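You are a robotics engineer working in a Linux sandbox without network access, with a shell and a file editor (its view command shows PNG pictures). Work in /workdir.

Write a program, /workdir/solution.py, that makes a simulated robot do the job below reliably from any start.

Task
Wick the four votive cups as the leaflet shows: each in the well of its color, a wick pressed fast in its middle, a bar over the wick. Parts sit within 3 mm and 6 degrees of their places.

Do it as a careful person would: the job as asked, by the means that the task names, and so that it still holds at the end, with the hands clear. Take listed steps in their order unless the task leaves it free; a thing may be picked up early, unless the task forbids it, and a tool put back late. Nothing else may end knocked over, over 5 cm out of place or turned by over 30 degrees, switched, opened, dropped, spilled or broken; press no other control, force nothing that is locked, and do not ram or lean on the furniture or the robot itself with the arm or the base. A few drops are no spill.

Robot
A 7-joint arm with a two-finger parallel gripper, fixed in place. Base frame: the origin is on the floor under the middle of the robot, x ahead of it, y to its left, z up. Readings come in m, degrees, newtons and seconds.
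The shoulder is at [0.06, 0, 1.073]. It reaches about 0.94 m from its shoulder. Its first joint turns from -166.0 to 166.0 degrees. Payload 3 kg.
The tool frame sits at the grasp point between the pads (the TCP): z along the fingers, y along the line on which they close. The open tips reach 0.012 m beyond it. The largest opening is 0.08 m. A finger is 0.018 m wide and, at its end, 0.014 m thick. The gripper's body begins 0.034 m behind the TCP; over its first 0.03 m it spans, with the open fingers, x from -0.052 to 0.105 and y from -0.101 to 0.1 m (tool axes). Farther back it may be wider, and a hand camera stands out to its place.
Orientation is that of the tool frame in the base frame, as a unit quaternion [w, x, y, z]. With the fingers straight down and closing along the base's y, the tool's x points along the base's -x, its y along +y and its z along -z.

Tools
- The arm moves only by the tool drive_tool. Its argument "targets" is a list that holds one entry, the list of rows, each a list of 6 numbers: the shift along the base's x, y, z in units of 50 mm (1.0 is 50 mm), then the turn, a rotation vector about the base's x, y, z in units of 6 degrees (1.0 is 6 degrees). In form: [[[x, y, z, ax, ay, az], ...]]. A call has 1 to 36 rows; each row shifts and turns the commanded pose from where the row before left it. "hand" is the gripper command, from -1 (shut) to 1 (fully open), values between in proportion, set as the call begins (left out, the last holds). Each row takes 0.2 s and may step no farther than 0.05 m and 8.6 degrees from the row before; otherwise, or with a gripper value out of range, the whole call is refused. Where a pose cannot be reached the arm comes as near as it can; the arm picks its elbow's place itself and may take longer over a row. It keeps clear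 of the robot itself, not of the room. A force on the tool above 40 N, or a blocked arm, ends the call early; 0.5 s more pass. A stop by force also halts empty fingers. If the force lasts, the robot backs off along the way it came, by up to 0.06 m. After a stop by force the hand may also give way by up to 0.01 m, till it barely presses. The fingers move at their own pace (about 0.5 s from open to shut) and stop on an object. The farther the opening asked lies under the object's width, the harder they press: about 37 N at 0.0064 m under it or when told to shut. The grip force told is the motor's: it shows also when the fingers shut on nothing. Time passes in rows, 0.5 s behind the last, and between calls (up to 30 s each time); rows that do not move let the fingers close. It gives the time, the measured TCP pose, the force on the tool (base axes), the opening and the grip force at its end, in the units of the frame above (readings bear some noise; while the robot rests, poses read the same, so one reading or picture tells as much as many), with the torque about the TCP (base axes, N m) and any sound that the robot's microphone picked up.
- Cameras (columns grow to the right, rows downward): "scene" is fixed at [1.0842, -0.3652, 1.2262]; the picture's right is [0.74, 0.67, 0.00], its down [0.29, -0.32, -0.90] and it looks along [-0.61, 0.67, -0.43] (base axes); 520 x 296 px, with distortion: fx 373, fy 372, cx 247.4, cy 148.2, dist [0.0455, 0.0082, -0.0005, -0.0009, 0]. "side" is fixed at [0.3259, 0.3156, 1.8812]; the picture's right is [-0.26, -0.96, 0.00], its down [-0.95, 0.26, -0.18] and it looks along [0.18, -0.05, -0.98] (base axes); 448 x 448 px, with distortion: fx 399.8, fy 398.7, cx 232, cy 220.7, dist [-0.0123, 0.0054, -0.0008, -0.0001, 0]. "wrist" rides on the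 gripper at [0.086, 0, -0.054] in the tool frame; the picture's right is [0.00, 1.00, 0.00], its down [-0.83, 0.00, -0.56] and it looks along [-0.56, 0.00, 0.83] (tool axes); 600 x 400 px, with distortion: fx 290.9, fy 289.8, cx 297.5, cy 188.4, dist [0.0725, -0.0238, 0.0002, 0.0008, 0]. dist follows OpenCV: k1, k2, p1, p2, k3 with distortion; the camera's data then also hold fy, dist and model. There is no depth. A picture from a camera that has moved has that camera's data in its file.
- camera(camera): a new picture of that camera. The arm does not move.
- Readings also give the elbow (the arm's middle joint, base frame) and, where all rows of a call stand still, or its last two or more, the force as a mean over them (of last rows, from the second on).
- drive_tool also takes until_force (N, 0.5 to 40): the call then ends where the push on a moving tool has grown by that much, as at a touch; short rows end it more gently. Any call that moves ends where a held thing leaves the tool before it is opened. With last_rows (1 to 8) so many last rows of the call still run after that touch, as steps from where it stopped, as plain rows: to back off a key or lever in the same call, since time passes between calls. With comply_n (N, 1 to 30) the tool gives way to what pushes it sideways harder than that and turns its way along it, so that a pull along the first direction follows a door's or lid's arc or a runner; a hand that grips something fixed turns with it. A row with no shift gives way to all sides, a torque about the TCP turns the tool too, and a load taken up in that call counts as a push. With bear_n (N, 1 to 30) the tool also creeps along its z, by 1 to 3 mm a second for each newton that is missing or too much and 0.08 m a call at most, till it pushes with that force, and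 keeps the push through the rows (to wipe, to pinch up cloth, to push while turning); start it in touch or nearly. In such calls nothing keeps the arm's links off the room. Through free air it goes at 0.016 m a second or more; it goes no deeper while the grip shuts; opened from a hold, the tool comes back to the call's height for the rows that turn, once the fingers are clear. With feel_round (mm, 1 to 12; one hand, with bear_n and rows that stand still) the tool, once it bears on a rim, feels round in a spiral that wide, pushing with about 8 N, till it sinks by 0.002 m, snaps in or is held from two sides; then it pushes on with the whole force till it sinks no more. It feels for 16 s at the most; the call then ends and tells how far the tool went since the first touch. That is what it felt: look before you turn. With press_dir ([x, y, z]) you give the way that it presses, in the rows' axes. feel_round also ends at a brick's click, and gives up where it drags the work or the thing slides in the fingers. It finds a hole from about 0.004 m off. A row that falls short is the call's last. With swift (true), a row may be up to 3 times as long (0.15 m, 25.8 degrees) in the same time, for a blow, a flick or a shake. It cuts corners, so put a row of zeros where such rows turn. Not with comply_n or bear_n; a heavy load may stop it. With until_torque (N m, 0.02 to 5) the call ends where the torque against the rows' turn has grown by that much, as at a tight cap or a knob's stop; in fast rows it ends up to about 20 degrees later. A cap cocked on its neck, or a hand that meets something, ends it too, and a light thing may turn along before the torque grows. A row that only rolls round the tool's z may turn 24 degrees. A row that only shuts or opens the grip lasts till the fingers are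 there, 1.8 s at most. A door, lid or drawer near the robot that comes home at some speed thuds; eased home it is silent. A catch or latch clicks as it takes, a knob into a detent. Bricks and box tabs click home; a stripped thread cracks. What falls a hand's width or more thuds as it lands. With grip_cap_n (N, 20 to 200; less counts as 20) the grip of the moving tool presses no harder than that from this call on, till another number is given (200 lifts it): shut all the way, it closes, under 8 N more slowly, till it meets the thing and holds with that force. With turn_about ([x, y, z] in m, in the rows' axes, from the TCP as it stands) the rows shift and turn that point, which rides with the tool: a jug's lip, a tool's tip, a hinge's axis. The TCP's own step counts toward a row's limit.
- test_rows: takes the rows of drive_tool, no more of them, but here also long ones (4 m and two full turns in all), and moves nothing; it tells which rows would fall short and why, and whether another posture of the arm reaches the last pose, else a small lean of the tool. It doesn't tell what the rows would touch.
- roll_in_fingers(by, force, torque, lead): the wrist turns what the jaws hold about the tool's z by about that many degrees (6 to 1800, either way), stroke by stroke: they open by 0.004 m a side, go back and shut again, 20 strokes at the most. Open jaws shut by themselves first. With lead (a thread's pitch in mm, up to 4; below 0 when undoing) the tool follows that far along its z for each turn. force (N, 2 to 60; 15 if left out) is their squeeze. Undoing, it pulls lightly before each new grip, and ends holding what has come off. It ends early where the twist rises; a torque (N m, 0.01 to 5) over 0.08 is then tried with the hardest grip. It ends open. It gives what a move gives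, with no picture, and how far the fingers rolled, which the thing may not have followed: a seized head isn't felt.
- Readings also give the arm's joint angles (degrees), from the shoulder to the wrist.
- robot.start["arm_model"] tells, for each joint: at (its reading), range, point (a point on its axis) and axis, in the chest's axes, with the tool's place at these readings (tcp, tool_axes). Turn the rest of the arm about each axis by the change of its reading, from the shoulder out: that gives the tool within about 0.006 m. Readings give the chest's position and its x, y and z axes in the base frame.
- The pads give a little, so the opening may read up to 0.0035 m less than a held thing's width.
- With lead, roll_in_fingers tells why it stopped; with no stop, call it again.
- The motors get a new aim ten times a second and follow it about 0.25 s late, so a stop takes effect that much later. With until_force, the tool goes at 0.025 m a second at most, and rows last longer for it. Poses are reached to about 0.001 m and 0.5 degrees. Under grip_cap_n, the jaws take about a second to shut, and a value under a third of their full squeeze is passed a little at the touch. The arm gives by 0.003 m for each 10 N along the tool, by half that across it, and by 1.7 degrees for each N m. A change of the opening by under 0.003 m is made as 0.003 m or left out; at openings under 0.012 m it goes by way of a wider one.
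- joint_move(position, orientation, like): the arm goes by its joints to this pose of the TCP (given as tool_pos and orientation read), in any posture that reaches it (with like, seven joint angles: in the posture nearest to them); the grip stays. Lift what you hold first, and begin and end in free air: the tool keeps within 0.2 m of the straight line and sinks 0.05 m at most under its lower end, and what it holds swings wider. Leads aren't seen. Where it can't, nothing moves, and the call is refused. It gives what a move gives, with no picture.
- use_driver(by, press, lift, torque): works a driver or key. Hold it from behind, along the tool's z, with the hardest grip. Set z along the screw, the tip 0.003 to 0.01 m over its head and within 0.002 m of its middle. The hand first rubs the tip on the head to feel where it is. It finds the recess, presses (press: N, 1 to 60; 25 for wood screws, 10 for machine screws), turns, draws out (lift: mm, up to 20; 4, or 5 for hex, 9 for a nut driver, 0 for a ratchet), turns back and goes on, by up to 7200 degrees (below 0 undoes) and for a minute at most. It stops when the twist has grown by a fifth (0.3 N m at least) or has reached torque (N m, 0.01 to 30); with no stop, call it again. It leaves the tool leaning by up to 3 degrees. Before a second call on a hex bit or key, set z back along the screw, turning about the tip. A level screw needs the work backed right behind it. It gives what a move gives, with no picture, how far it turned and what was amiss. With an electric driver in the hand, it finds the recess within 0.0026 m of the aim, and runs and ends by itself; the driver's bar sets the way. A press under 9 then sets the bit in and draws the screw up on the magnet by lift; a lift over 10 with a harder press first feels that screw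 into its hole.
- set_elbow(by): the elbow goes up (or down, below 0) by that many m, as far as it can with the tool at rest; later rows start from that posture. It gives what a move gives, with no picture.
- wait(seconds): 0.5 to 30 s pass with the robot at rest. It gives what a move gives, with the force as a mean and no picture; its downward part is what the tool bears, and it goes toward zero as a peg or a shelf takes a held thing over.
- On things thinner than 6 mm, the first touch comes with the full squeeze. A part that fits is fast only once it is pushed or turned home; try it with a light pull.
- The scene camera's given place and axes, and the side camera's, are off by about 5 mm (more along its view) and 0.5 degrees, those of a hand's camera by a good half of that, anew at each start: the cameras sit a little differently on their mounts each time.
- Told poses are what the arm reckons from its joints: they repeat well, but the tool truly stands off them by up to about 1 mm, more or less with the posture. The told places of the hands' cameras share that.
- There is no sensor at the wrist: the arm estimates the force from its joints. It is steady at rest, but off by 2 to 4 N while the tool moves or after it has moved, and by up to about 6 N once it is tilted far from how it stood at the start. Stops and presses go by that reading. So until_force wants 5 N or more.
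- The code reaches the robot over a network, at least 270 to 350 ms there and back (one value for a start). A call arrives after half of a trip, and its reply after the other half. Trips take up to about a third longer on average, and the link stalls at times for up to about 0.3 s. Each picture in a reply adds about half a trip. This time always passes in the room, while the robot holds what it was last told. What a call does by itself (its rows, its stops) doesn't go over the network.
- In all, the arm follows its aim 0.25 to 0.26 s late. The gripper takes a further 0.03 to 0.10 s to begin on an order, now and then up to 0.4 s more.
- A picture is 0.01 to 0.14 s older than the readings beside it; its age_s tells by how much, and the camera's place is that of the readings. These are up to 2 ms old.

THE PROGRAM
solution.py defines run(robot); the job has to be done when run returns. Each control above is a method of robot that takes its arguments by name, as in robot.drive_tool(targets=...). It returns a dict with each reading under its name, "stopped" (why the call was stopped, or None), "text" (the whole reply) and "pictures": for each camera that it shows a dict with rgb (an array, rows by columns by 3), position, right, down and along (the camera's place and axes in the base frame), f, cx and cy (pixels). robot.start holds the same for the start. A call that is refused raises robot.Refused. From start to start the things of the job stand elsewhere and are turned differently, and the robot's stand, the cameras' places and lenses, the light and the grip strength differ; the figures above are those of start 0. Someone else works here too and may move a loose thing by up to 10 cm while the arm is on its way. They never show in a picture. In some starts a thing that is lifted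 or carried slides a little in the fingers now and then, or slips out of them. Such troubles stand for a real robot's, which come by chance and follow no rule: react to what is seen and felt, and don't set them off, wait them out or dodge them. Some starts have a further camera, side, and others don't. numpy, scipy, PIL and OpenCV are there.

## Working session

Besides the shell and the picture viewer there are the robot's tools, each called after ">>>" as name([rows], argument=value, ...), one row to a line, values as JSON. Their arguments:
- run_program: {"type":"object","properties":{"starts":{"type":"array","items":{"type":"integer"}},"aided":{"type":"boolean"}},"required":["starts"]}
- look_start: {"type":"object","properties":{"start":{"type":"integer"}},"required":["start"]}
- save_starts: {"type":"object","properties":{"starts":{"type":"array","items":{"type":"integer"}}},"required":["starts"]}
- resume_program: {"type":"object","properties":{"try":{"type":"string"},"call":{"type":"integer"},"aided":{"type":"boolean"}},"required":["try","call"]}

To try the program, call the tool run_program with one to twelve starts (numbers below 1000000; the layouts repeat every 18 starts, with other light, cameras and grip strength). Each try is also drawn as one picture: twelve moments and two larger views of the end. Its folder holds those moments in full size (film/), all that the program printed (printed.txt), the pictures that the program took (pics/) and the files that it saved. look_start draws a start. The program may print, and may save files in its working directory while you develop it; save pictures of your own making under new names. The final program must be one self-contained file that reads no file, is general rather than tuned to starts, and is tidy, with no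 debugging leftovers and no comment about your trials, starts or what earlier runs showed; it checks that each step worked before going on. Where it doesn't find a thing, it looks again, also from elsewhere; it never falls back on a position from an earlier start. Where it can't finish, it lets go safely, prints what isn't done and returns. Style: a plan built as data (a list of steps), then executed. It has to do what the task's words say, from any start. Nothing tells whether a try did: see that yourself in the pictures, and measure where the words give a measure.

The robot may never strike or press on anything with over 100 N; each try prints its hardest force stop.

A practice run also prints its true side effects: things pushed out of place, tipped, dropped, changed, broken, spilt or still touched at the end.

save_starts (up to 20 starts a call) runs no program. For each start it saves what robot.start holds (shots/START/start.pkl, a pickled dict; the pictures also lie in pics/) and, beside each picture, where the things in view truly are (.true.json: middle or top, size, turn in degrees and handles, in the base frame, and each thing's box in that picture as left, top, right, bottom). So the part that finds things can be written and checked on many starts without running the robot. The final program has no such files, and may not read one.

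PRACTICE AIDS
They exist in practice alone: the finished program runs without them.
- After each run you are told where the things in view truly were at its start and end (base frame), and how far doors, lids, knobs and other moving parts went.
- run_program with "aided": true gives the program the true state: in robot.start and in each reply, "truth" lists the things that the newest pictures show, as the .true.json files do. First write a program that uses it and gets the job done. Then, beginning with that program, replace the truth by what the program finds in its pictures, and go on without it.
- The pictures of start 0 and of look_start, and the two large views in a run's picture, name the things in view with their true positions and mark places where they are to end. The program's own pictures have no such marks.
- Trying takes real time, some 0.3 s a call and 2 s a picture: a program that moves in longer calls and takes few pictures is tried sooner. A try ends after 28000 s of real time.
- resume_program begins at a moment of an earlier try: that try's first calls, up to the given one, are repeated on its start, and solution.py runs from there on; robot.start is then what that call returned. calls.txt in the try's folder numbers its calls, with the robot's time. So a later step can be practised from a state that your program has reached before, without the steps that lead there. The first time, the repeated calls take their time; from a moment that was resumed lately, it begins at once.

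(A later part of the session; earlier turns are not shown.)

```bash
cd /workdir && sed -n 1,520p src/b_job.py
```

```text
# ------------------------------------------------------------------------------------------------------------- the arm

CRUISE = 0.925
UPPER_ARM, FOREARM, FOREARM_KINK, FULL_STRETCH = 0.3266, 0.3928, 12, 0.712
WRIST_TURN, LEAST_BEND, WRIST_RADIUS = (-105, 195), 2, 0.065


class Setback(Exception):
    """A step went wrong, in a way that another attempt may mend."""


def stance_at(place, heading, tilt=0.0):
    """Where and how the hand stands: x, y, z, the way that its camera side faces away from, its fingers' tilt."""
    return np.array([place[0], place[1], place[2], heading, tilt])


def tool_axes(stance):
    return turn([0, 0, stance[3]]) @ turn([0, -stance[4], 0]) @ np.diag([-1.0, 1, -1])


def backed_off(stance, distance):
    return stance_at(stance[:3] - distance * tool_axes(stance)[:, 2], *stance[3:])


def raised(stance, z):
    return stance_at([*stance[:2], max(z, stance[2])], *stance[3:])


def azimuth(place):
    return bearing(place[:3] - SHOULDER)


def around(radius, angle, z):
    return level(SHOULDER) + radius * unit(angle) + z * UP


def heading_at(place, heading):
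    """The heading, counted the way round that the wrist can turn at this place."""
    return wrap(heading, azimuth(place) + np.mean(WRIST_TURN))


def wrist_of(stance):
    """The middle of the arm's wrist, and that of the forearm's cheek beside it."""
    fingers = tool_axes(stance)[:, 2]
    root = stance[:3] - 0.21 * fingers
    aside = np.cross(root - SHOULDER, fingers)
    aside /= np.linalg.norm(aside)
    return root - 0.088 * np.cross(fingers, aside) + np.outer([0, 0.07], aside)


def reachable(stance):
    """Whether the arm gets there with its elbow up and its wrist bent the usual way."""
    wrist = wrist_of(stance)[0] - SHOULDER
    stretch = np.linalg.norm(wrist)
    if not (0.25 < stretch < FULL_STRETCH and WRIST_TURN[0] <= stance[3] - azimuth(stance) <= WRIST_TURN[1]):
        return False
    at_wrist = np.arccos((stretch ** 2 + FOREARM ** 2 - UPPER_ARM ** 2) / (2 * FOREARM * stretch))
    dip = np.degrees(at_wrist - np.arcsin(wrist[2] / stretch)) + FOREARM_KINK
    ahead, aside = stance[4] * unit(stance[3] - bearing(wrist))[:2]
    return 90 - dip - ahead + 0.4 * abs(aside) > LEAST_BEND


def sweep(start, goal, step=0.045):
    """Stances from start to goal, swinging round the robot."""
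    ends = np.array([[apart(s, SHOULDER), azimuth(s), *s[2:]] for s in (start, goal)])
    change = ends[1] - ends[0]
    length = np.linalg.norm([change[0], np.radians(change[1]) * ends[:, 0].max(), change[2]])
    count = int(max(length / step, np.hypot(*change[3:]) / 7)) + 1
    return [stance_at(around(*values[:3]), *values[3:]) for values in np.linspace(*ends, count + 1)[1:]]


def hand_boxes(opening):
    """Middles and half sizes of boxes that enclose the hand, and its fingers unless the opening is None."""
    boxes = [[(-0.052, -0.101, -0.064), (0.105, 0.101, -0.034)],
             [(-0.06, -0.101, -0.13), (0.11, 0.101, -0.064)],
             [(-0.07, -0.07, -0.27), (0.07, 0.07, -0.13)]]
    for side in () if opening is None else (-1, 1):
        gap = side * opening / 2
        boxes += [[(-0.009, gap, -0.007), (0.009, gap + side * 0.014, 0.012)],
                  [(-0.013, gap, -0.034), (0.013, gap + side * 0.026, -0.007)]]
    boxes = np.array(boxes)
    return boxes.mean(1), np.abs(boxes[:, 1] - boxes[:, 0]) / 2


def headroom(stance):
    """The gap between the hand's body and the table."""
    upward, (middles, halves) = tool_axes(stance)[2], hand_boxes(None)
    return stance[2] + (middles @ upward - halves @ np.abs(upward)).min() - TABLE


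def clearance(stance, opening, points):
    """The least gap that the hand and the wrist leave to the points and to the table."""
    wrist, (middles, halves) = wrist_of(stance), hand_boxes(opening)
    local = (points - stance[:3]) @ tool_axes(stance)
    to_hand = np.linalg.norm(np.maximum(np.abs(local[:, None] - middles) - halves, 0), axis=-1)
    to_wrist = np.r_[np.linalg.norm(points[:, None] - wrist, axis=-1).ravel(), wrist[:, 2] - TABLE]
    return float(min(to_hand.min(initial=1.0), to_wrist.min() - WRIST_RADIUS, headroom(stance)))


def least_height(stance, opening, load, points):
    """How high an upright hand has to be here to pass over the points, with its load given in the tool's frame."""
    middles, halves = hand_boxes(opening)
    lows, highs = np.r_[middles - halves, [load.min(0)]], np.r_[middles + halves, [load.max(0)]]
    local = ((points - stance[:3]) @ tool_axes(stance))[:, None, :2]
    under = np.all((local > lows[:, :2] - 0.025) & (local < highs[:, :2] + 0.025), axis=-1)
    return (np.where(under, points[:, 2:], PLATE_TOP).max(0) + highs[:, 2]).max() + 0.02


def facing(place, distance, heading, tilt):
    """The stance from which the camera looks straight at the place."""
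    back = tool_axes([0, 0, 0, heading, tilt]) @ (CAMERA_PLACE + distance * CAMERA_AXES[:, 2])
    return stance_at(place[:3] - back, heading, tilt)


def alike(a, b):
    return apart(a, b) < 0.11 and abs(a[3] - b[3]) < 20 and abs(a[4] - b[4]) < 9


class Arm:
    def __init__(self, robot):
        self.robot, self.reading = robot, robot.start

    @property
    def place(self):
        return np.array(self.reading["tool_pos"])

    @property
    def axes(self):
        return Rotation.from_quat(np.roll(self.reading["orientation"], -1)).as_matrix()

    @property
    def stance(self):
        heading, fingers = heading_at(self.place, bearing(self.axes[:, 1]) - 90), self.axes[:, 2]
        return stance_at(self.place, heading, np.degrees(np.arctan2(fingers @ unit(heading), -fingers[2])))

    @property
    def opening(self):
        return self.reading["opening"]

    @property
    def push(self):
        return self.reading["force"][2]

    def drive(self, moves, rest=1, opening=None, **options):
        """Run moves (shift, turn), then rest for some rows. Tells whether all of them ran."""
        rows = []
        for shift, twist in moves:
            count = int(max(np.linalg.norm(shift) / 0.049, np.linalg.norm(twist) / 8.5)) + 1
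            rows += [(np.r_[shift / 0.05, twist / 6] / count).tolist()] * count
        rows += [[0.0] * 6] * rest
        if opening is not None:
            options["hand"] = float(opening / 0.04 - 1)
        for first in range(0, len(rows), 36):
            self.reading = self.robot.drive_tool(targets=[rows[first:first + 36]], **options)
            if self.reading["stopped"]:
                return False
        return True

    def follow(self, stances, opening=None):
        """Go through the stances in free air. Tells whether the last one was reached."""
        places = [self.place] + [stance[:3] for stance in stances]
        axes = [self.axes] + [tool_axes(stance) for stance in stances]
        twists = [Rotation.from_matrix(b @ a.T).as_rotvec(degrees=True) for a, b in zip(axes, axes[1:])]
        self.drive(zip(np.diff(places, axis=0), twists), opening=opening)
        askew = np.degrees(Rotation.from_matrix(axes[-1] @ self.axes.T).magnitude())
        return np.linalg.norm(places[-1] - self.place) < 0.004 and askew < 2

    def shift(self, by, step=0.01, **options):
        count = int(np.linalg.norm(by) / step) + 1
        return self.drive([(by / count, np.zeros(3))] * count, **options)

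    def ease(self, by):
        """Shift slowly and stop at a touch. Tells whether the way was free."""
        return self.shift(by, 0.003, until_force=6)

    def creep(self, millimetres):
        """Go up, or down below 0, a millimetre at a time. Gives by how much the hand's push has grown."""
        push = self.push
        self.drive([(np.sign(millimetres) * 0.001 * UP, np.zeros(3))] * abs(millimetres), rest=2)
        return self.push - push

    def rise(self, z):
        if self.place[2] < z - 0.002:
            self.shift((z - self.place[2]) * UP, 0.02)

    def grip(self, opening, force=200):
        self.drive([], rest=3 if force == 200 else 7, opening=opening, grip_cap_n=force)

    def feel_in(self, force, radius):
        self.drive([], rest=2, bear_n=force, feel_round=radius)

    @property
    def contorted(self):
        joints = self.reading["joint angles"]
        return abs(joints[2]) > 70 or abs(joints[4]) > 120

    def regroup(self):
        """Go up and, if the joints find a way, into the plain posture."""
        self.rise(1.0)
        for radius, z, swing in ((0.5, 1.05, 0), (0.45, 1.15, 0), (0.55, 1.1, -15), (0.55, 1.1, 15), (0.4, 1.05, -30)):
            angle = float(np.clip(azimuth(self.place), -120, 120)) + swing
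            stance = stance_at(around(radius, angle, z), angle)
            orientation = np.roll(Rotation.from_matrix(tool_axes(stance)).as_quat(), 1)
            with contextlib.suppress(self.robot.Refused):
                self.reading = self.robot.joint_move(position=stance[:3].tolist(), orientation=orientation.tolist(),
                                                     like=[angle, 0, 0, 120, 0, 60, 0])
                return

    def picture(self):
        return self.robot.camera(camera="wrist")["pictures"]["wrist"]


# ------------------------------------------------------------------------------------------------------ taking a thing

GRIP_HEIGHT = {"cup": -0.012, "wick": 0.067, "bar": 0.0055}
LOOK_DISTANCE, LAST_LOOK_DISTANCE = 0.1, 0.035
LEAST_GAP, EASY_GAP = 0.004, 0.014
# Where the fingers may hold a fallen part, and how far short of its next rest it may be let go.
HOLDS = {"cup": [(0, 0.003, -0.016)], "wick": [(0, 0, 0.045), (0, 0, 0.058)],
         "bar": [(0, 0.008, -0.001), (0, 0.013, -0.001)], "upturned bar": [(0, 0.004, -0.016)]}
MOST_SHORT = {"cup": 24, "wick": 16, "bar": 24}
JAWS = {"cup": (0.076, 2 * CUP_RADIUS), "wick": (0.026, WICK_WIDTH), "bar": (0.08, BAR_LENGTH)}


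@dataclass
class Grip:
    """A way to take a part, at the point hold of its own frame.

    An apt grip gets the job on: an upright part can be placed with it, a fallen one be righted by tipping the hand.
    With any other grip the part is first set down where it lies handier. A skew grip turns a bar as it closes.
    """
    turned: float
    tilt: float
    hold: tuple
    opening: float
    width: float
    cost: float
    apt: bool = False
    tipping: float = 0
    skew: float = 0
    above: float = 0

    def stance(self, part):
        place = carry(self.hold, part.pose) + self.above * UP
        fingertips = np.abs(unit(self.tilt)) @ [0.012, 0.009, 0]
        place[2] = max(place[2], part.floor + fingertips + 0.0012)
        return stance_at(place, heading_at(place, part.pose[3] + self.turned + self.skew), self.tilt)

    def release(self, part, spot, yaw):
        """The stance in which the part touches the table at the spot, and the part as it then comes to rest."""
        tipped = Part(part.kind, resting(part.kind, spot, TABLE, yaw, part.pose[4] - abs(self.tipping), part.pose[5]))
        lean = min(RESTING_LEANS[part.kind], key=lambda lean: abs(lean - tipped.pose[4]))
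        place = carry((self.stance(part)[:3] - part.pose[:3]) @ axes_of(part.pose), tipped.pose)
        return (stance_at(place, heading_at(place, yaw + self.turned), self.tilt + self.tipping),
                Part(part.kind, resting(part.kind, spot, TABLE, yaw, lean), 0.9, part.colour, doubtful=not part.standing))


def upright_grips(kind):
    height = GRIP_HEIGHT[kind]
    if kind == "bar":
        tilts = (0, -10, 10, -20, 18, -25, 24, -30, -38, -44)
        grips = [Grip(side, tilt, (along, 0, height), 0.034 + 1.2e-5 * skew ** 2, BAR_WIDTH,
                      abs(tilt) + 1.5 * abs(skew) + 800 * abs(along), not (skew or tilt or along), skew=skew)
                 for side in (0, 180) for skew in (0, -10, 10, -20, 20, -30, 30, -40, 40, -50, 50) for tilt in tilts
                 for along in (0, -0.012, 0.012, -0.024, 0.024)]
        return grips + [Grip(side, tilt, (0, 0, height), *JAWS[kind], 45 + abs(tilt))
                        for side in (90, 270) for tilt in tilts]
    tilts = (0, 10, -10, 20, -20, 30, -30) + (38, -38, 45, -45) * (kind == "wick")
    return [Grip(turned, tilt, (0, 0, height), *JAWS[kind], abs(tilt), tilt == 0)
            for turned in range(0, 360, 15) for tilt in tilts]


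def righting_grips(kind, lean):
    """Grips that close along the axis about which the part has fallen over."""
    part, grips = Part(kind, resting(kind, UP, TABLE, 0, lean)), []
    holds, needed = (HOLDS["upturned bar"], 90) if lean == 180 else (HOLDS[kind], lean)
    for (turned, way), tilt, hold in itertools.product(((90, -1), (270, 1)), range(-48, 31, 6), holds):
        for short in range(0, min(MOST_SHORT[kind] + 1, needed), 4):
            grip = Grip(turned, tilt, hold, *JAWS[kind], 0, True, way * (needed - short))
            drop = max(LEAST_GAP + 0.001 - headroom(grip.release(part, UP, 0)[0]), 0)
            grip.cost = 2 * short + 4000 * drop + 0.2 * abs(tilt + grip.tipping)
            if drop < 0.012:
                grips.append(grip)
    return grips


def moving_grips(kind):
    """Grips that only get a fallen part away from where it lies."""
    tilts, aboves = (0, 15, -15, 30, -30, 42, -42), (0, 0.004, 0.008)
    if kind == "bar":
        ways = [(turned, skew, (along, 0, MIDDLE[kind]), 0.04, BAR_WIDTH)
                for turned in (0, 180) for skew in (0, -20, 20) for along in (0, -0.012, 0.012, -0.024, 0.024)]
    else:
        ways = [(turned, skew, (0, 0, along), *JAWS[kind]) for turned in (90, 270) for skew in (0, -20, 20, -40, 40)
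                for along in {"cup": (-0.016, -0.026), "wick": (0.045, 0.03, 0.058, 0.068)}[kind]]
    return [Grip(turned, tilt, hold, opening, width, 150 + abs(tilt) + abs(skew) + 3000 * above, skew=skew, above=above)
            for (turned, skew, hold, opening, width), tilt, above in itertools.product(ways, tilts, aboves)]


@functools.cache
def grips_for(kind, lean, pitched):
    if pitched:
        return moving_grips(kind)
    return righting_grips(kind, lean) + moving_grips(kind) if lean else upright_grips(kind)


def way_gap(stance, opening, part, obstacles):
    """The hand's least gap to other things while it comes to this stance at the part, or leaves it."""
    way = [backed_off(stance, distance) for distance in (0, 0.03, 0.06, LOOK_DISTANCE)] + [raised(stance, stance[2] + 0.03)]
    if not all(map(reachable, way)) or clearance(stance, None, part.surface()) < LEAST_GAP:
        return 0.0
    near = obstacles[np.linalg.norm(obstacles - stance[:3], axis=1) < 0.42]
    return min(clearance(step, opening, near) for step in way)


def best_grip(part, obstacles, shunned=(), apt_only=False):
    """The handiest grip that keeps clear of the obstacles and is unlike the shunned stances, and its cost."""
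    def effort(grip):
        heading = heading_at(part.pose, part.pose[3] + grip.turned + grip.skew)
        return grip.cost + 30 * (not grip.apt) + abs(heading - azimuth(part.pose)) / 30

    best = (None, np.inf)
    grips = [grip for grip in grips_for(part.kind, part.lean, part.pitched) if grip.apt or not apt_only]
    for grip in sorted(grips, key=effort):
        if effort(grip) >= best[1]:
            break
        stance = grip.stance(part)
        gap = way_gap(stance, grip.opening, part, obstacles)
        cost = effort(grip) + 6000 * max(EASY_GAP - gap, 0) + 200 * max(0.03 - gap, 0)
        cost += 200 * sum(alike(stance, other) for other in shunned)
        if gap >= LEAST_GAP and cost < best[1]:
            best = grip, cost
    return best


# ------------------------------------------------------------------------------------------------------------- the job

STANDING = {"cup": [0.003, 0.003, 0.0005, 0, 0.3, 0.3],
            "wick": [0.003, 0.003, 0.0003, 0, 0.5, 0.5],
            "bar": [0.003, 0.003, 0.0003, 3, 0, 0],
            "plate": [0.003, 0.003, 0.0003, 1, 0, 0]}
FREE = [0.003, 0.003, 0.003, 3, 2, 2]
SEATED = {"cup": [0.003, 0.003, 0.001, 0, 1, 1], "bar": [0.003, 0.003, 0.001, 3, 1, 1]}
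HELD = {"cup": ("held cup", [0.003, 0.003, 0.003, 0, 2, 2], (0.003, 0.001, 0.007), (0,)),
        "wick": ("wick", [0.0007, 0.001, 0.005, 0, 0.5, 0.5], (0.001, 0.001, 0.012), (0,)),
        "bar": ("bar", FREE, (0.004, 0.001, 0.005), (0, -2.5, 2.5))}
GOOD_FIT = 0.4
RELEASE = {"cup": 0.066, "wick": 0.016, "bar": 0.023}
WICK_TIP = IN_PLACE["wick"] + WICK_HEIGHT
IN_FUNNEL, MOST_SWING = 0.0015, 6
# The arm moves in steps of a millimetre, so it cannot always come nearer to an aim than the last of these.
NEAR_ENOUGH = np.array([0.45, 0.5, 0.5, 0.55, 0.6, 0.65, 0.7, 0.75, 0.9]) / 1000
PRESS_DEPTHS, PULL_HEIGHT, PINCH_HEIGHT = (1, 1, 2), 4, 0.008


def twin_of(seen, parts):
    return next((part for part in parts if part.kind == seen.kind and apart(part.middle, seen.middle) < 0.014), None)


class Job:
    def __init__(self, robot):
        self.arm = Arm(robot)
        self.mount = np.zeros(6)
        self.plate = self.leaflet = None
        self.slots, self.loose, self.table_marks = {}, [], None
        self.placed, self.proven = {colour: {} for colour in COLOURS}, set()
        self.held = self.held_grip = None
        self.upset, self.clues, self.dismissed, self.shunned = False, {}, [], []

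    # Knowing where things are

    def look(self):
        return View(self.arm.picture(), self.mount, self.arm.opening)

    def look_from(self, stance):
        self.travel(stance)
        return self.look()

    def views_from(self, stances):
        """The views from those of the stances that the arm gets to."""
        for stance in stances:
            with contextlib.suppress(Setback):
                yield self.look_from(stance)

    def fixtures(self):
        """The plate, the leaflet and whatever is in place on the plate."""
        return [part for part in (self.plate, self.leaflet) if part] + \
               [part for parts in self.placed.values() for part in parts.values()]

    def obstacles(self, but=None):
        """Points on all known things but this part and what it rests on."""
        points = np.concatenate([part.surface() for part in self.fixtures() + self.loose
                                 if but is None or part is self.plate or apart(part.middle, but.middle) > 0.01])
        return points if but is None else points[points[:, 2] > but.floor + 0.001]

    def on_plate(self, place, margin=0.0):
        local = (place - self.plate.pose[:3]) @ axes_of(self.plate.pose)
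        return bool(np.all(np.abs(local[:2]) < np.array([PLATE_LENGTH, PLATE_WIDTH]) / 2 + margin))

    def well(self, colour):
        return carry([self.slots[colour], WELL_ASIDE, 0], self.plate.pose)

    def seat(self, kind, colour):
        """The pose that a part is to have at this well."""
        return pose_at(self.well(colour), IN_PLACE[kind], (self.plate.pose[3] + 90) * (kind == "bar"))

    def sits(self, kind, colour, pose):
        off = pose - self.seat(kind, colour)
        off[3] = wrap(off[3], 0, 180) * (kind == "bar")
        return bool(np.all(np.abs(off) < [0.0025, 0.0025, 0.003, 5.3, 3, 3]))

    def vacant(self, kind, colour):
        """The wells at which such a part is still wanted."""
        return [name for name in ([colour] if colour else COLOURS) if kind not in self.placed[name]]

    def lose(self, kind, place):
        """Note that such a part has got out of hand about there; it may have knocked wicks loose."""
        self.upset, self.clues[kind], self.dismissed = True, place, []
        self.proven -= {("wick", colour) for colour in COLOURS if apart(self.well(colour), place) < 0.06}

    def still_loose(self, kind, colour=None):
        """How many parts of this kind should lie about."""
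        return len(self.vacant(kind, colour)) - bool(self.held and (self.held.kind, self.held.colour) == (kind, colour))

    def known(self, kind, colour=None):
        """The loose parts of this kind, the surest first."""
        return sorted((part for part in self.loose if (part.kind, part.colour) == (kind, colour)),
                      key=lambda part: (part.misses, -part.score))

    def missing(self):
        wanted = [("cup", colour) for colour in COLOURS] + [("wick", None), ("bar", None)]
        return [key for key in wanted
                if sum(not part.misses and part.score > 0.75 for part in self.known(*key)) < self.still_loose(*key)]

    def take_stock(self, view):
        """Bring the list of parts that stand on the table up to date with what the view shows."""
        standing = [part for part in self.loose if part.standing]
        view = view.without(*[part.surface() for part in self.loose if not part.standing])
        off_plate = view.without(*[part.surface() for part in self.fixtures()])
        cups = [cup for cup in find_cups(view) if not self.on_plate(cup.middle, 0.02)]
        on_wood = off_plate.without(*[cup.surface() for cup in cups])
        sightings = cups + [part for part in find_wicks(view) + find_bars(view) if on_wood.shows(part.pose[:3])[0]]
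        for part in standing:
            part.misses += bool((off_plate if part.kind == "cup" else on_wood).shows(part.surface()).all())
        for seen in sightings:
            seen.seen_from = float(np.linalg.norm(seen.pose[:3] - view.place))
            seen.doubtful, twin = self.upset, twin_of(seen, self.loose)
            if not twin and not twin_of(seen, self.dismissed):
                self.loose.append(seen)
            elif twin in standing:
                if seen.seen_from < twin.seen_from or apart(twin.pose, seen.pose) > 0.005:
                    seen.pose[3] = wrap(seen.pose[3], twin.pose[3], 180)
                    twin.pose, twin.seen_from = seen.pose, seen.seen_from
                if seen.score > twin.score:
                    twin.score, twin.colour = seen.score, seen.colour
                twin.misses = 0
        for key in {(part.kind, part.colour) for part in self.loose}:
            surplus = self.known(*key)[self.still_loose(*key):]
            self.loose = [part for part in self.loose if not (part in surplus and part.misses)]

    def close_stances(self, place, distance):
        """Three stances round a place, from which it is seen at about that distance."""
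        obstacles = self.obstacles()
        for more, tilt, twist in itertools.product((0, 0.04, 0.09), (-22, -10, 0, 15), (0, -45, 45, -90, 90)):
            heading = azimuth(place) + twist
            middle = facing(place[:3] + 0.025 * unit(heading), distance + more, heading, tilt)
            stances = [middle + np.r_[0.05 * unit(heading + side), 0, 0] for side in (0, 120, 240)]
            if all(reachable(stance) and clearance(stance, 0.08, obstacles) > 0.025 for stance in stances):
                return stances
        return []

    def examine(self, part):
        """Look closely from three sides at a doubtful part. Note how it truly rests, or else dismiss it."""
        views = list(self.views_from(self.close_stances(part.middle, 0.24)))
        self.loose = [other for other in self.loose if other is not part]
        if views:
            strips = [seen for seen in find_strips(views[0], part.kind, part.colour) if apart(seen.middle, part.middle) < 0.03]
            floors = FLOORS[part.kind][:1 + self.on_plate(part.middle, 0.04) + self.on_plate(part.middle)]
            pose, quality = recognise(part.kind, views, [part] + strips[:1], floors)
            seen = Part(part.kind, pose, 0.9, part.colour)
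            if quality > 0.55 and not twin_of(seen, self.fixtures()):
                self.loose = [other for other in self.loose if not twin_of(seen, [other])]
                for colour in self.vacant(seen.kind, seen.colour):
                    if self.sits(seen.kind, colour, pose):
                        self.placed[colour][seen.kind] = seen
                        raise Setback(f"the {seen.kind} has turned up in its place at the {colour} well")
                self.loose.append(seen)
                return
        self.dismissed.append(part)

    def clear_doubts(self, key):
        for part in self.known(*key):
            if part.doubtful and part.score > 0.75 and part in self.loose:
                self.examine(part)

    def look_for_fallen(self, view, key, near):
        """Examine the likeliest places in the view at which such a part may have come to lie."""
        def promise(seen):
            return seen.score - apart(seen.middle, near) / (1.5 if seen.kind == "cup" else 0.6)

        sure = [part for part in self.fixtures() + self.loose if part.score > 0.75 and not part.misses]
        view = view.without(*[part.surface() for part in sure if part is not self.plate])
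        strips = [seen for seen in find_strips(view, *key) if promise(seen) > 0.15 and not twin_of(seen, self.dismissed)]
        seats = [Part(key[0], self.seat(key[0], colour), colour=key[1]) for colour in self.vacant(*key)]
        seats = [seat for seat in seats if apart(seat.pose, near) < 0.07 and not twin_of(seat, self.dismissed + self.loose)]
        for seen in seats + sorted(strips, key=promise, reverse=True)[:3]:
            if key in self.missing():
                self.examine(seen)

    def search(self, keys, near):
        """Look from more and more places, beginning near there, till none of these parts is missing."""
        angles = azimuth(self.plate.pose) + np.arange(-60, 61, 15)
        stances = [stance_at(around(radius, angle, z), angle, tilt) for angle in angles[np.abs(angles) < 135]
                   for radius, z, tilt in ((0.52, 1.05, -22), (0.64, 1.0, -8))]
        stances = [stance for stance in stances if clearance(stance, 0.08, self.leaflet.surface()) > 0.04]
        stances.sort(key=lambda stance: apart(stance, near))
        if self.upset:
            stances = self.close_stances(pose_at(near, TABLE), 0.3)[:2] + stances
```

```bash
cd /workdir && sed -n 520,1100p src/b_job.py
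```

```text
            stances = self.close_stances(pose_at(near, TABLE), 0.3)[:2] + stances
        for view in self.views_from(stances):
            self.take_stock(view)
            for key in keys if self.upset else ():
                self.clear_doubts(key)
                if key in self.missing():
                    self.look_for_fallen(view, key, near)
            if not set(keys).intersection(self.missing()):
                return
        self.upset, self.dismissed = True, []

    def track_plate(self, view):
        """Measure the plate anew in this view, and move what stands on it along. Tells whether it was there."""
        view = view.without(*[part.surface() for parts in self.placed.values() for part in parts.values()])
        pose, quality = measure("plate", view, self.plate.pose, STANDING["plate"])
        if quality > 0.6:
            self.move_plate(pose)
        return quality > 0.6

    def move_plate(self, pose):
        for parts in self.placed.values():
            for part in parts.values():
                part.pose[:2] = carry((part.pose[:3] - self.plate.pose[:3]) @ axes_of(self.plate.pose), pose)[:2]
                part.pose[3] += wrap(pose[3] - self.plate.pose[3])
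        self.plate.pose = pose

    def find_plate_again(self):
        middle = azimuth(self.plate.pose)
        for angle in middle + np.array([0, -15, 15, -30, 30]):
            view = self.look_from(stance_at(around(0.56, angle, 1.06), angle, -22))
            pose, score = find_plate(view)
            if score > 0.3:
                self.move_plate(measure("plate", view, pose, STANDING["plate"])[0])
                return
        raise Setback("the plate is not to be seen")

    # Getting about

    def route(self, goal):
        """Stances that lead to the goal: up, across by a way that clears the leaflet, and down."""
        start, step = self.arm.stance, 0.022 if self.held else 0.045
        ends = raised(start, CRUISE), raised(goal, CRUISE)
        for radius in (None, 0.68, 0.62, 0.54, 0.46):
            inner = [stance_at(around(min(radius, apart(end, SHOULDER)), azimuth(end), end[2]), end[3])
                     for end in ends if radius]
            way = [ends[0], *inner, ends[1]]
            across = np.array([ends[0]] + [stance for a, b in zip(way, way[1:]) for stance in sweep(a, b, step)])
            if self.ready():
                across[:, 2] = self.carrying_heights(across, start[2], goal[2])
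            gaps = [clearance(stance, 0.08, self.leaflet.surface()) if self.leaflet else 1 for stance in across]
            if min(gaps) > min(0.035, gaps[0] - 0.002, gaps[-1] - 0.002) and all(map(reachable, across[2:-1])):
                break
        return sweep(start, across[0], 0.65 * step) + list(across[1:]) + sweep(across[-1], goal, 0.55 * step)

    def carrying_heights(self, way, first, last):
        """Heights along the way at which the held part just clears all things, so that it could not fall far."""
        load = (carry(SURFACES[self.held.kind], self.held_pose()) - self.arm.place) @ self.arm.axes
        obstacles = self.obstacles()
        needed = np.clip([least_height(stance, self.arm.opening, load, obstacles) for stance in way], min(first, last), CRUISE)
        needed[[0, -1]] = np.maximum(needed[[0, -1]], [first, last])
        steps = np.arange(len(way))
        return (needed - 0.015 * np.maximum(np.abs(steps - steps[:, None]) - 1, 0)).max(1)

    def travel(self, goal, opening=None):
        if self.arm.contorted and not self.held:
            self.arm.regroup()
        for _ in range(2):
            arrived = self.arm.follow(self.route(goal), opening)
            self.check_hold()
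            if arrived:
                return
            self.arm.regroup()
        self.shunned.append(goal)
        raise Setback("the arm does not get where it should")

    def ready(self):
        """Whether a part is held in such a way that it can be placed."""
        return bool(self.held and self.held_grip.apt and not self.held_grip.tipping)

    def check_hold(self):
        if self.held and self.arm.opening < self.held_grip.width / 4:
            kind, self.held = self.held.kind, None
            self.lose(kind, self.arm.place)
            raise Setback(f"the {kind} slipped out of the fingers")

    def held_pose(self):
        """Where the held part is if it has not slid."""
        stance = self.arm.stance
        yaw = stance[3] if self.held.kind == "bar" else 0
        return pose_at(stance, stance[2] - GRIP_HEIGHT[self.held.kind], yaw)

    def hidden(self):
        """The body that blocks the camera's sight, if one is held."""
        return [carry(SURFACES[self.held.kind] * 1.15, self.held_pose())] if self.held else []

    # Fetching a part

    def choose(self, kind, colour):
        """The part to take next, and the grip for it. One that lies on the plate is in the way and comes first."""
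        def trouble(option):
            part, _, cost = option
            return cost + 200 * (part.misses + max(0.8 - part.score, 0)) - 500 * self.on_plate(part.middle)

        key = kind, colour
        self.clear_doubts(key)
        if key in self.missing():
            places = [part.pose for part in self.known(*key) if part.misses] + [self.arm.place]
            self.search([key], self.clues.get(kind, places[0]))
        if key not in self.missing():
            self.clues.pop(kind, None)
        options = [(part, *best_grip(part, self.obstacles(part), self.shunned))
                   for part in self.known(*key)[:self.still_loose(*key)]]
        options = [option for option in options if option[1]]
        if not options:
            raise Setback(f"there is no {kind} that the hand can get at")
        return min(options, key=trouble)[:2]

    def confirm(self, part, view):
        """Measure a loose part closely. Tells whether it is still where it was."""
        in_front = [other.surface() for other in self.fixtures() + self.loose if other is not part
                    and other.kind == "cup" and apart(other.pose, view.place) < apart(part.pose, view.place) - 0.01]
        pose, quality = measure(part.kind, view.without(*in_front), part.pose, FALLEN if part.lean else STANDING[part.kind])
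        if quality > GOOD_FIT:
            part.pose[[0, 1, 3]], part.seen_from = pose[[0, 1, 3]], float(np.linalg.norm(pose[:3] - view.place))
        return quality > GOOD_FIT

    def approach(self, part, grip):
        """Bring the open fingers round the part, looking on the way. Tells whether it is between them."""
        self.travel(backed_off(grip.stance(part), LOOK_DISTANCE), grip.opening)
        view = self.look()
        self.take_stock(view)
        if part not in self.loose:
            return False
        if not self.confirm(part, view):
            part.misses, part.doubtful = part.misses + 1, self.upset
            if part.misses > 3:
                self.loose.remove(part)
            return False
        part.misses, part.score = 0, max(part.score, 0.8)
        if part.doubtful or way_gap(grip.stance(part), grip.opening, part, self.obstacles(part)) < LEAST_GAP:
            return False
        free = self.arm.follow(sweep(self.arm.stance, backed_off(grip.stance(part), LAST_LOOK_DISTANCE), 0.015))
        if free and self.confirm(part, self.look()):
            self.arm.shift(level(backed_off(grip.stance(part), LAST_LOOK_DISTANCE)[:3] - self.arm.place))
            free = self.arm.ease(grip.stance(part)[:3] - self.arm.place)
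            leeway = 0.0025 if part.standing else 0.006
            if free and self.confirm(part, self.look()) and apart(grip.stance(part), self.arm.place) < leeway:
                return True
        if not free:
            self.shunned.append(grip.stance(part))
        part.doubtful = not part.standing
        self.back_away(grip.stance(part))
        return False

    def back_away(self, stance):
        fingers = tool_axes(stance)[:, 2]
        self.arm.shift(((stance[:3] - self.arm.place) @ fingers - LOOK_DISTANCE) * fingers, 0.015)

    def pick_up(self, part, grip):
        """Close on the part and lift it. Tells whether it is held."""
        self.arm.grip(0)
        if not grip.width / 4 < self.arm.opening < grip.width + 0.003:
            self.arm.grip(grip.opening)
            self.back_away(grip.stance(part))
            return False
        self.loose.remove(part)
        self.held, self.held_grip = part, grip
        self.arm.shift(0.02 * UP, 0.007, rest=0)
        self.check_hold()
        return True

    def free_spot(self):
        """The stance that sets the held part down where it is easy to take again, and the part as it rests there."""
        part, grip, obstacles = self.held, self.held_grip, self.obstacles()
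        table = Delaunay(np.r_[self.table_marks, self.plate.surface()][:, :2])
        spots = np.array([around(radius, angle, 0) for radius in np.arange(0.45, 0.73, 0.03) for angle in range(-30, 131, 3)])
        spots = [spot for spot in spots[table.find_simplex(spots[:, :2]) >= 0]
                 if np.linalg.norm(obstacles[:, :2] - spot[:2], axis=1).min() > 0.06]
        efforts = [apart(spot, part.pose) + 3 * min(apart(spot, mark) for mark in self.table_marks) for spot in spots]
        choices = sorted(itertools.product(range(len(spots)), range(-150, 181, 30)),
                         key=lambda choice: efforts[choice[0]] + abs(choice[1]) / 300)
        for margin, (number, twist) in itertools.product((0.03, EASY_GAP), choices):
            spot = spots[number]
            stance, laid = grip.release(part, spot, part.pose[3] + azimuth(spot) - azimuth(part.pose) + twist)
            stance[2] += max(LEAST_GAP + 0.001 - headroom(stance), 0)
            unhindered = min(margin, clearance(stance, None, laid.surface()) - 0.001)
            if way_gap(stance, grip.opening, laid, obstacles) >= max(unhindered, LEAST_GAP) \
                    and not any(alike(stance, other) for other in self.shunned) \
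                    and best_grip(laid, obstacles, apt_only=True)[1] < (90 if laid.lean else 6):
                return stance, laid
        return grip.stance(part), part

    def set_down(self):
        """Put the held part on a free place of the table, or else back where it was, and leave it there."""
        stance, laid = self.free_spot()
        self.travel(raised(stance, stance[2] + 0.02))
        self.arm.ease(stance[:3] + 0.001 * UP - self.arm.place)
        self.held = None
        self.arm.grip(self.held_grip.opening)
        self.back_away(stance)
        self.loose.append(laid)

    def fetch(self, kind, colour=None):
        """End up holding such a part, ready to be placed."""
        for _ in range(12):
            if self.ready() and (self.held.kind, self.held.colour) == (kind, colour):
                return
            if self.held:
                self.set_down()
            part, grip = self.choose(kind, colour)
            if self.approach(part, grip):
                self.pick_up(part, grip)
        raise Setback(f"no {kind} could be picked up")

    # Working over a well

    def station(self, colour, z):
        """The hand's stance over a well, with its fingers closing along the plate."""
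        well = self.well(colour)
        stances = [stance_at([*well[:2], 0.815], heading_at(well, self.plate.pose[3] + side)) for side in (-90, 90)]
        best = min(stances, key=lambda stance: abs(stance[3] - azimuth(well)) + 1000 * (not reachable(stance))
                   + 10000 * max(0.025 - clearance(stance, 0.03, self.leaflet.surface()), 0))
        return raised(best, z)

    def bring(self, colour, z):
        """Carry the held part to its well from beside the plate, not over the other cups."""
        across = unit(self.plate.pose[3] + 90)
        side = np.sign((self.arm.place - self.plate.pose[:3]) @ across)
        beside = self.station(colour, z) + np.r_[(0.1 * side - WELL_ASIDE) * across, 0, 0]
        if apart(self.arm.place, self.well(colour)) > 0.12 and reachable(beside) \
                and clearance(beside, 0.03, self.leaflet.surface()) > 0.035:
            self.travel(beside)
        self.hover(colour, z)

    def hover(self, colour, z):
        """Go over a well and make sure of the plate; gives the view from there."""
        for _ in range(3):
            view = self.look_from(self.station(colour, z))
            if not self.track_plate(view.without(*self.hidden())):
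                self.find_plate_again()
            elif apart(self.well(colour), self.arm.place) < 0.004:
                return view
        raise Setback("the plate does not stay put")

    def measure_held(self, view):
        """Where the held part truly is; it may have slid or swung in the fingers."""
        kind = self.held.kind
        shape, spread, search, leans = HELD[kind]
        pose, quality = measure(shape, view, [self.held_pose() + [0, 0, 0, 0, 0, lean] for lean in leans], spread, search)
        swing = wick_swing(view, self.arm.stance) if kind == "wick" else 0
        if abs(swing) > MOST_SWING:
            self.held_grip = replace(self.held_grip, tilt=swing, apt=False)
        if quality < GOOD_FIT or not self.ready():
            self.arm.rise(CRUISE)
            self.check_hold()
            self.set_down()
            raise Setback(f"the {kind} does not sit right in the fingers")
        return pose

    def without_bar(self, colour, view):
        return view.without(*[part.surface() for part in self.placed[colour].values() if part.kind == "bar"])

    def measure_rim(self, colour, view):
        pose, quality = measure("rim", self.without_bar(colour, view), self.seat("cup", colour), STANDING["cup"],
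                                (0.003, 0.003, 0))
        if quality < GOOD_FIT:
            self.proven -= {("cup", colour), ("wick", colour)}
            raise Setback(f"the {colour} cup does not show in its well")
        return pose

    def close_in(self, miss, tolerance):
        """Shift by a level miss unless it is within the tolerance. Tells whether it was."""
        if np.linalg.norm(level(miss)) >= tolerance:
            self.arm.shift(level(miss) * (0.8 if np.linalg.norm(level(miss)) < 0.0015 else 1), 0.004)
        return np.linalg.norm(level(miss)) < tolerance

    def line_up(self, miss_in, slack=0.0):
        """Get the held part upright and over its aim; miss_in(view, held pose) tells what is left to go."""
        for tolerance in NEAR_ENOUGH + slack:
            view = self.look()
            pose = self.measure_held(view)
            righting = np.degrees(np.cross(axes_of(pose)[:, 2], UP))
            if self.held.kind != "wick" and np.linalg.norm(righting) > 1.3:
                self.arm.drive([(np.zeros(3), righting)])
            elif self.close_in(miss_in(view.without(carry(SURFACES[self.held.kind], pose)), pose), tolerance):
                break
        return pose

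    def let_go(self, colour):
        part, self.held = self.held, None
        self.arm.grip(RELEASE[part.kind])
        part.pose = self.seat(part.kind, colour)
        self.placed[colour][part.kind] = part

    def stand_clear(self):
        self.arm.shift(0.03 * UP, 0.006, rest=0)

    def check_seat(self, kind, colour):
        """Make sure that a cup or a bar sits as it should; if not, it counts as loose again."""
        if self.held:
            self.set_down()
        for z in (0.885, 0.87):
            view = self.hover(colour, z)
            seen, seat = view if kind == "bar" else self.without_bar(colour, view), self.seat(kind, colour)
            pose, quality = measure(kind, seen, seat, SEATED[kind], (0.003, 0.003, 0))
            if quality > GOOD_FIT and self.sits(kind, colour, pose):
                self.proven.add((kind, colour))
                return
        part = self.unplace(kind, colour)
        guesses = [seat + [0, 0, 0.004, twist, 0, 0] for twist in (range(-40, 41, 4) if kind == "bar" else [0])]
        pose, quality = measure(kind, seen, guesses, FREE, (0.012, 0.012, 0.005))
        if quality > GOOD_FIT:
            self.loose.append(Part(kind, pose, 1.0, part.colour))
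        raise Setback(f"the {kind} does not sit in its place")

    def unplace(self, kind, colour):
        self.lose(kind, self.well(colour))
        self.proven.discard((kind, colour))
        return self.placed[colour].pop(kind)

    # The steps

    def survey(self):
        """Find the plate, the leaflet and the parts, and how the camera truly sits."""
        scene = self.arm.robot.start["pictures"]["scene"]
        eye, along = np.array(scene["position"]), np.array(scene["along"])
        middle = azimuth(eye + along * (TABLE - eye[2]) / along[2])
        views, angles = [], []

        def look_round(wanted):
            wanted = [angle for angle in np.clip(wanted, -125, 125) if all(abs(angle - done) > 9 for done in angles)]
            while wanted:
                angle = min(wanted[0], wanted[-1], key=lambda end: abs(end - azimuth(self.arm.place)))
                wanted = [other for other in wanted if abs(other - angle) > 9]
                views.append(self.look_from(stance_at(around(0.56, angle, 1.06), angle, -22)))
                angles.append(angle)

        for width in (20, 50, 110):
            look_round(middle + np.arange(-width, width + 1, 20))
            plate, score = max(map(find_plate, views), key=lambda found: found[1])
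            if score > 0.45:
                break
        else:
            raise Setback("the plate is not to be seen")
        look_round(azimuth(plate) + np.arange(-45, 46, 18))
        leaflet, score = find_leaflet(views, plate)
        if score < 0.5:
            raise Setback("the leaflet is not to be seen")
        self.plate, self.leaflet = Part("plate", plate), Part("leaflet", leaflet)

        views += [self.look_from(self.plate_view(twist)) for twist in (175, 90, 0, -90)]
        whole = [view for view in views if view.shows(posed(PLATE_EDGES, plate)[0]).mean() > 0.5]
        self.mount, self.plate.pose, quality = calibrate(whole, plate)
        for view in views:
            view.remount(self.mount)
        self.slots = read_labels(views, self.plate.pose)
        if quality < 0.7 or len(self.slots) < len(COLOURS):
            raise Setback("the plate's wells and labels cannot be made out")
        self.leaflet.pose = fit(lambda pose: [(view, posed(LEAFLET_EDGES, pose), 0) for view in views], leaflet,
                                [0.006, 0.006, 0, 1, 0, 0], (7, 5, 4, 3, 2, 2))[0] - np.r_[0.004 * unit(leaflet[3] + 90), 0, 0, 0]
        for view in views:
            self.take_stock(view)
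        if self.missing():
            self.search(self.missing(), self.arm.place)
        self.table_marks = np.array([part.pose[:3] for part in self.loose if part.score > 0.75])

    def plate_view(self, twist):
        """A stance that shows the plate to a hand turned by so much from straight out."""
        outward = azimuth(self.plate.pose)
        for inward in np.arange(0.04, 0.3, 0.02):
            for tilt in (-34, -20, -10, 0) if twist > 135 else (-20, -10, 0):
                stance = raised(facing(self.plate.pose[:3] - inward * unit(outward), 0.26, outward + twist, tilt), 0.93)
                if reachable(stance) and clearance(stance, 0.08, self.leaflet.surface()) > 0.04:
                    return stance
        raise Setback("there is no room to look at the plate")

    def seat_cup(self, colour):
        def miss_in(view, cup):
            self.track_plate(view)
            return self.well(colour) - carry([0, 0, -CUP_HEIGHT], cup)

        if "cup" not in self.placed[colour]:
            self.fetch("cup", colour)
            self.bring(colour, 0.865)
            self.arm.shift(self.well(colour) + (0.014 + CUP_HEIGHT + GRIP_HEIGHT["cup"]) * UP - self.arm.place, 0.015)
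            self.check_hold()
            cup = self.line_up(miss_in, 0.0002)
            seated = self.arm.place[2] + SEATED_RIM - cup[2]
            self.arm.ease((seated - 0.001 - self.arm.place[2]) * UP)
            if self.arm.place[2] > seated + 0.003:
                self.arm.feel_in(10, 4)
            self.check_hold()
            if self.arm.place[2] > seated + 0.003:
                raise Setback("the cup does not go into its well")
            self.let_go(colour)
            self.stand_clear()
        self.check_seat("cup", colour)

    def fix_wick(self, colour):
        if ("cup", colour) not in self.proven:
            self.seat_cup(colour)
        if "wick" not in self.placed[colour]:
            self.fetch("wick")
            self.bring(colour, 0.89)
            wick = self.line_up(lambda view, wick: self.measure_rim(colour, view)[:3] - wick[:3], 0.0005)
            self.arm.shift((IN_PLACE["wick"] + 0.016 - wick[2]) * UP, 0.01)
            self.arm.ease(-0.013 * UP)
            self.let_go(colour)
            self.stand_clear()
        if not any(self.make_fast(colour) for _ in range(4)):
            raise Setback("the wick does not stand a light pull")
        self.proven.add(("wick", colour))

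    def make_fast(self, colour):
        """Hold the standing wick by its very tip and press it down again and again. Tells whether it got fast."""
        if self.held:
            self.set_down()
        self.hover(colour, 0.885)
        offset = self.wick_offset(colour)
        self.arm.shift(self.station(colour, 0.86)[:3] - self.arm.place, 0.02, opening=RELEASE["wick"])
        tip = level(self.measure_rim(colour, self.look())[:3] + offset) + WICK_TIP * UP
        self.arm.shift(tip + PINCH_HEIGHT * UP - self.arm.place, 0.005)
        self.arm.grip(0, 20)
        at_rest, in_hand = self.without_bar(colour, self.look()), level(tip - self.arm.place)
        fast = self.pull(colour, PULL_HEIGHT, at_rest)
        if not fast:
            self.centre_wick(colour, in_hand)
            fast = any(self.press_and_pull(colour, depth, at_rest) for depth in PRESS_DEPTHS)
        self.arm.grip(RELEASE["wick"])
        self.stand_clear()
        return fast

    def rod_in(self, colour):
        """What shows of the wick in this cup."""
        return ROD_END if "bar" in self.placed[colour] else ROD

    def centre_wick(self, colour, in_hand):
        """Bring the wick, which hangs about so far off the hand's middle, over the middle of its cup."""
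        for tolerance in NEAR_ENOUGH:
            view = self.look()
            wick, _ = fit(lambda pose: [(view, posed(self.rod_in(colour), pose), WICK_WIDTH)],
                          pose_at(self.arm.place + in_hand, IN_PLACE["wick"]), [0.001, 0.001, 0, 0, 0, 0], (6, 4, 3, 2, 1.5))
            if self.close_in(self.measure_rim(colour, view)[:3] - wick[:3], tolerance):
                break

    def press_and_pull(self, colour, depth, at_rest):
        """Press the pinched wick so many millimetres deep, then lift it a little. Tells whether the cup came along."""
        if self.arm.opening < WICK_WIDTH / 4:
            raise Setback("the wick is not between the fingers")
        self.arm.creep(2 - PULL_HEIGHT)
        pushes = []
        while sum(push > 1.3 for push in pushes) < depth and len(pushes) < 4 + depth:
            pushes.append(self.arm.creep(-1))
        return self.pull(colour, depth + PULL_HEIGHT, at_rest)

    def pull(self, colour, millimetres, at_rest):
        """Lift the pinched wick. Tells whether its cup has come along since that view was taken."""
        self.arm.creep(millimetres)
        return has_risen(self.measure_rim(colour, at_rest), at_rest, self.look())

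    def wick_offset(self, colour):
        """Make sure, from either side, that the wick stands; gives where its upper end is from the cup's middle."""
        station, views, rims = self.station(colour, 0.872), [], []
        for side in (-1, 1):
            self.arm.shift(station[:3] + side * 0.04 * unit(station[3] + 90) - self.arm.place, 0.02)
            views.append(self.look().without(*self.hidden()))
            rims.append(self.measure_rim(colour, views[-1]))

        def model(offset):
            foot = (IN_PLACE["wick"] - SEATED_RIM) * UP
            return [(view, posed(self.rod_in(colour), np.r_[rim[:3] + foot, 0, 0, 0] + offset), WICK_WIDTH)
                    for view, rim in zip(views, rims)]

        offset, quality = fit(model, np.zeros(6), [0.001, 0.001, 0, 0, 1.5, 1.5], (6, 4, 3, 2, 1.5, 1.5))
        if quality < GOOD_FIT:
            if "bar" in self.placed[colour]:
                self.loose.append(self.unplace("bar", colour))
            else:
                self.unplace("wick", colour)
            raise Setback(f"no wick stands upright in the {colour} cup")
        return level(carry([0, 0, WICK_HEIGHT - 0.015], offset))

    def lay_bar(self, colour):
        """Set the bar's funnel on the wick's tip and let it slide down: a bar still held could lever the wick loose."""
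        if "bar" not in self.placed[colour]:
            self.fetch("bar")
            if ("wick", colour) not in self.proven:
                self.fix_wick(colour)
                self.fetch("bar")
            self.bring(colour, 0.885)
            offset = self.wick_offset(colour)
            self.arm.shift(self.station(colour, 0.872)[:3] - self.arm.place, 0.02, rest=0)
            self.arm.shift(-0.014 * UP, 0.006)
            self.check_hold()
            bar = self.line_up(lambda view, bar: self.measure_rim(colour, view)[:3] + offset - carry([0, 0, -0.005], bar))
            self.arm.shift((WICK_TIP - IN_FUNNEL + BAR_HEIGHT - bar[2]) * UP, 0.003)
            self.check_hold()
            self.let_go(colour)
            self.stand_clear()
        self.check_seat("bar", colour)
        self.wick_offset(colour)

    def review(self, colour):
        """Make sure that bar, wick and cup still sit as they should."""
        self.lay_bar(colour)
        self.check_seat("cup", colour)

    def withdraw(self):
        if self.held:
            self.set_down()
        self.arm.rise(CRUISE)
        angle = azimuth(self.arm.place)
        self.travel(stance_at(around(0.5, angle, 1.05), angle, -10), 0.08)

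    def break_off(self):
        """After a setback: let go of anything that is not being carried, and get clear."""
        if not self.held and self.arm.opening < RELEASE["wick"] / 2:
            self.arm.grip(RELEASE["bar"])
        self.arm.rise(CRUISE)


# ------------------------------------------------------------------------------------------------------------ the plan

@dataclass
class Step:
    name: str
    action: object
    arguments: tuple = ()
    needs: tuple = ()


PLAN = [
    Step("survey of the table", Job.survey),
    *[Step(f"{c} cup", Job.seat_cup, (c,), ("survey of the table",)) for c in COLOURS],
    *[Step(f"wick in the {c} cup", Job.fix_wick, (c,), (f"{c} cup",)) for c in COLOURS],
    *[Step(f"bar on the {c} cup", Job.lay_bar, (c,), (f"wick in the {c} cup",)) for c in COLOURS],
    *[Step(f"last look at the {c} cup", Job.review, (c,), (f"bar on the {c} cup",)) for c in COLOURS[::-1]],
    Step("withdrawal of the hand", Job.withdraw),
]
ATTEMPTS = 6


def run(robot):
    job, done = Job(robot), set()
    for step in PLAN:
        for _ in range(ATTEMPTS * done.issuperset(step.needs)):
            try:
                step.action(job, *step.arguments)
                done.add(step.name)
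                break
            except (Setback, robot.Refused) as setback:
                print(f"{step.name}: {setback}")
                job.break_off()
    undone = [step.name for step in PLAN if step.name not in done]
    print("Not done: " + ", ".join(undone) if undone else "All four cups are wicked.")
```

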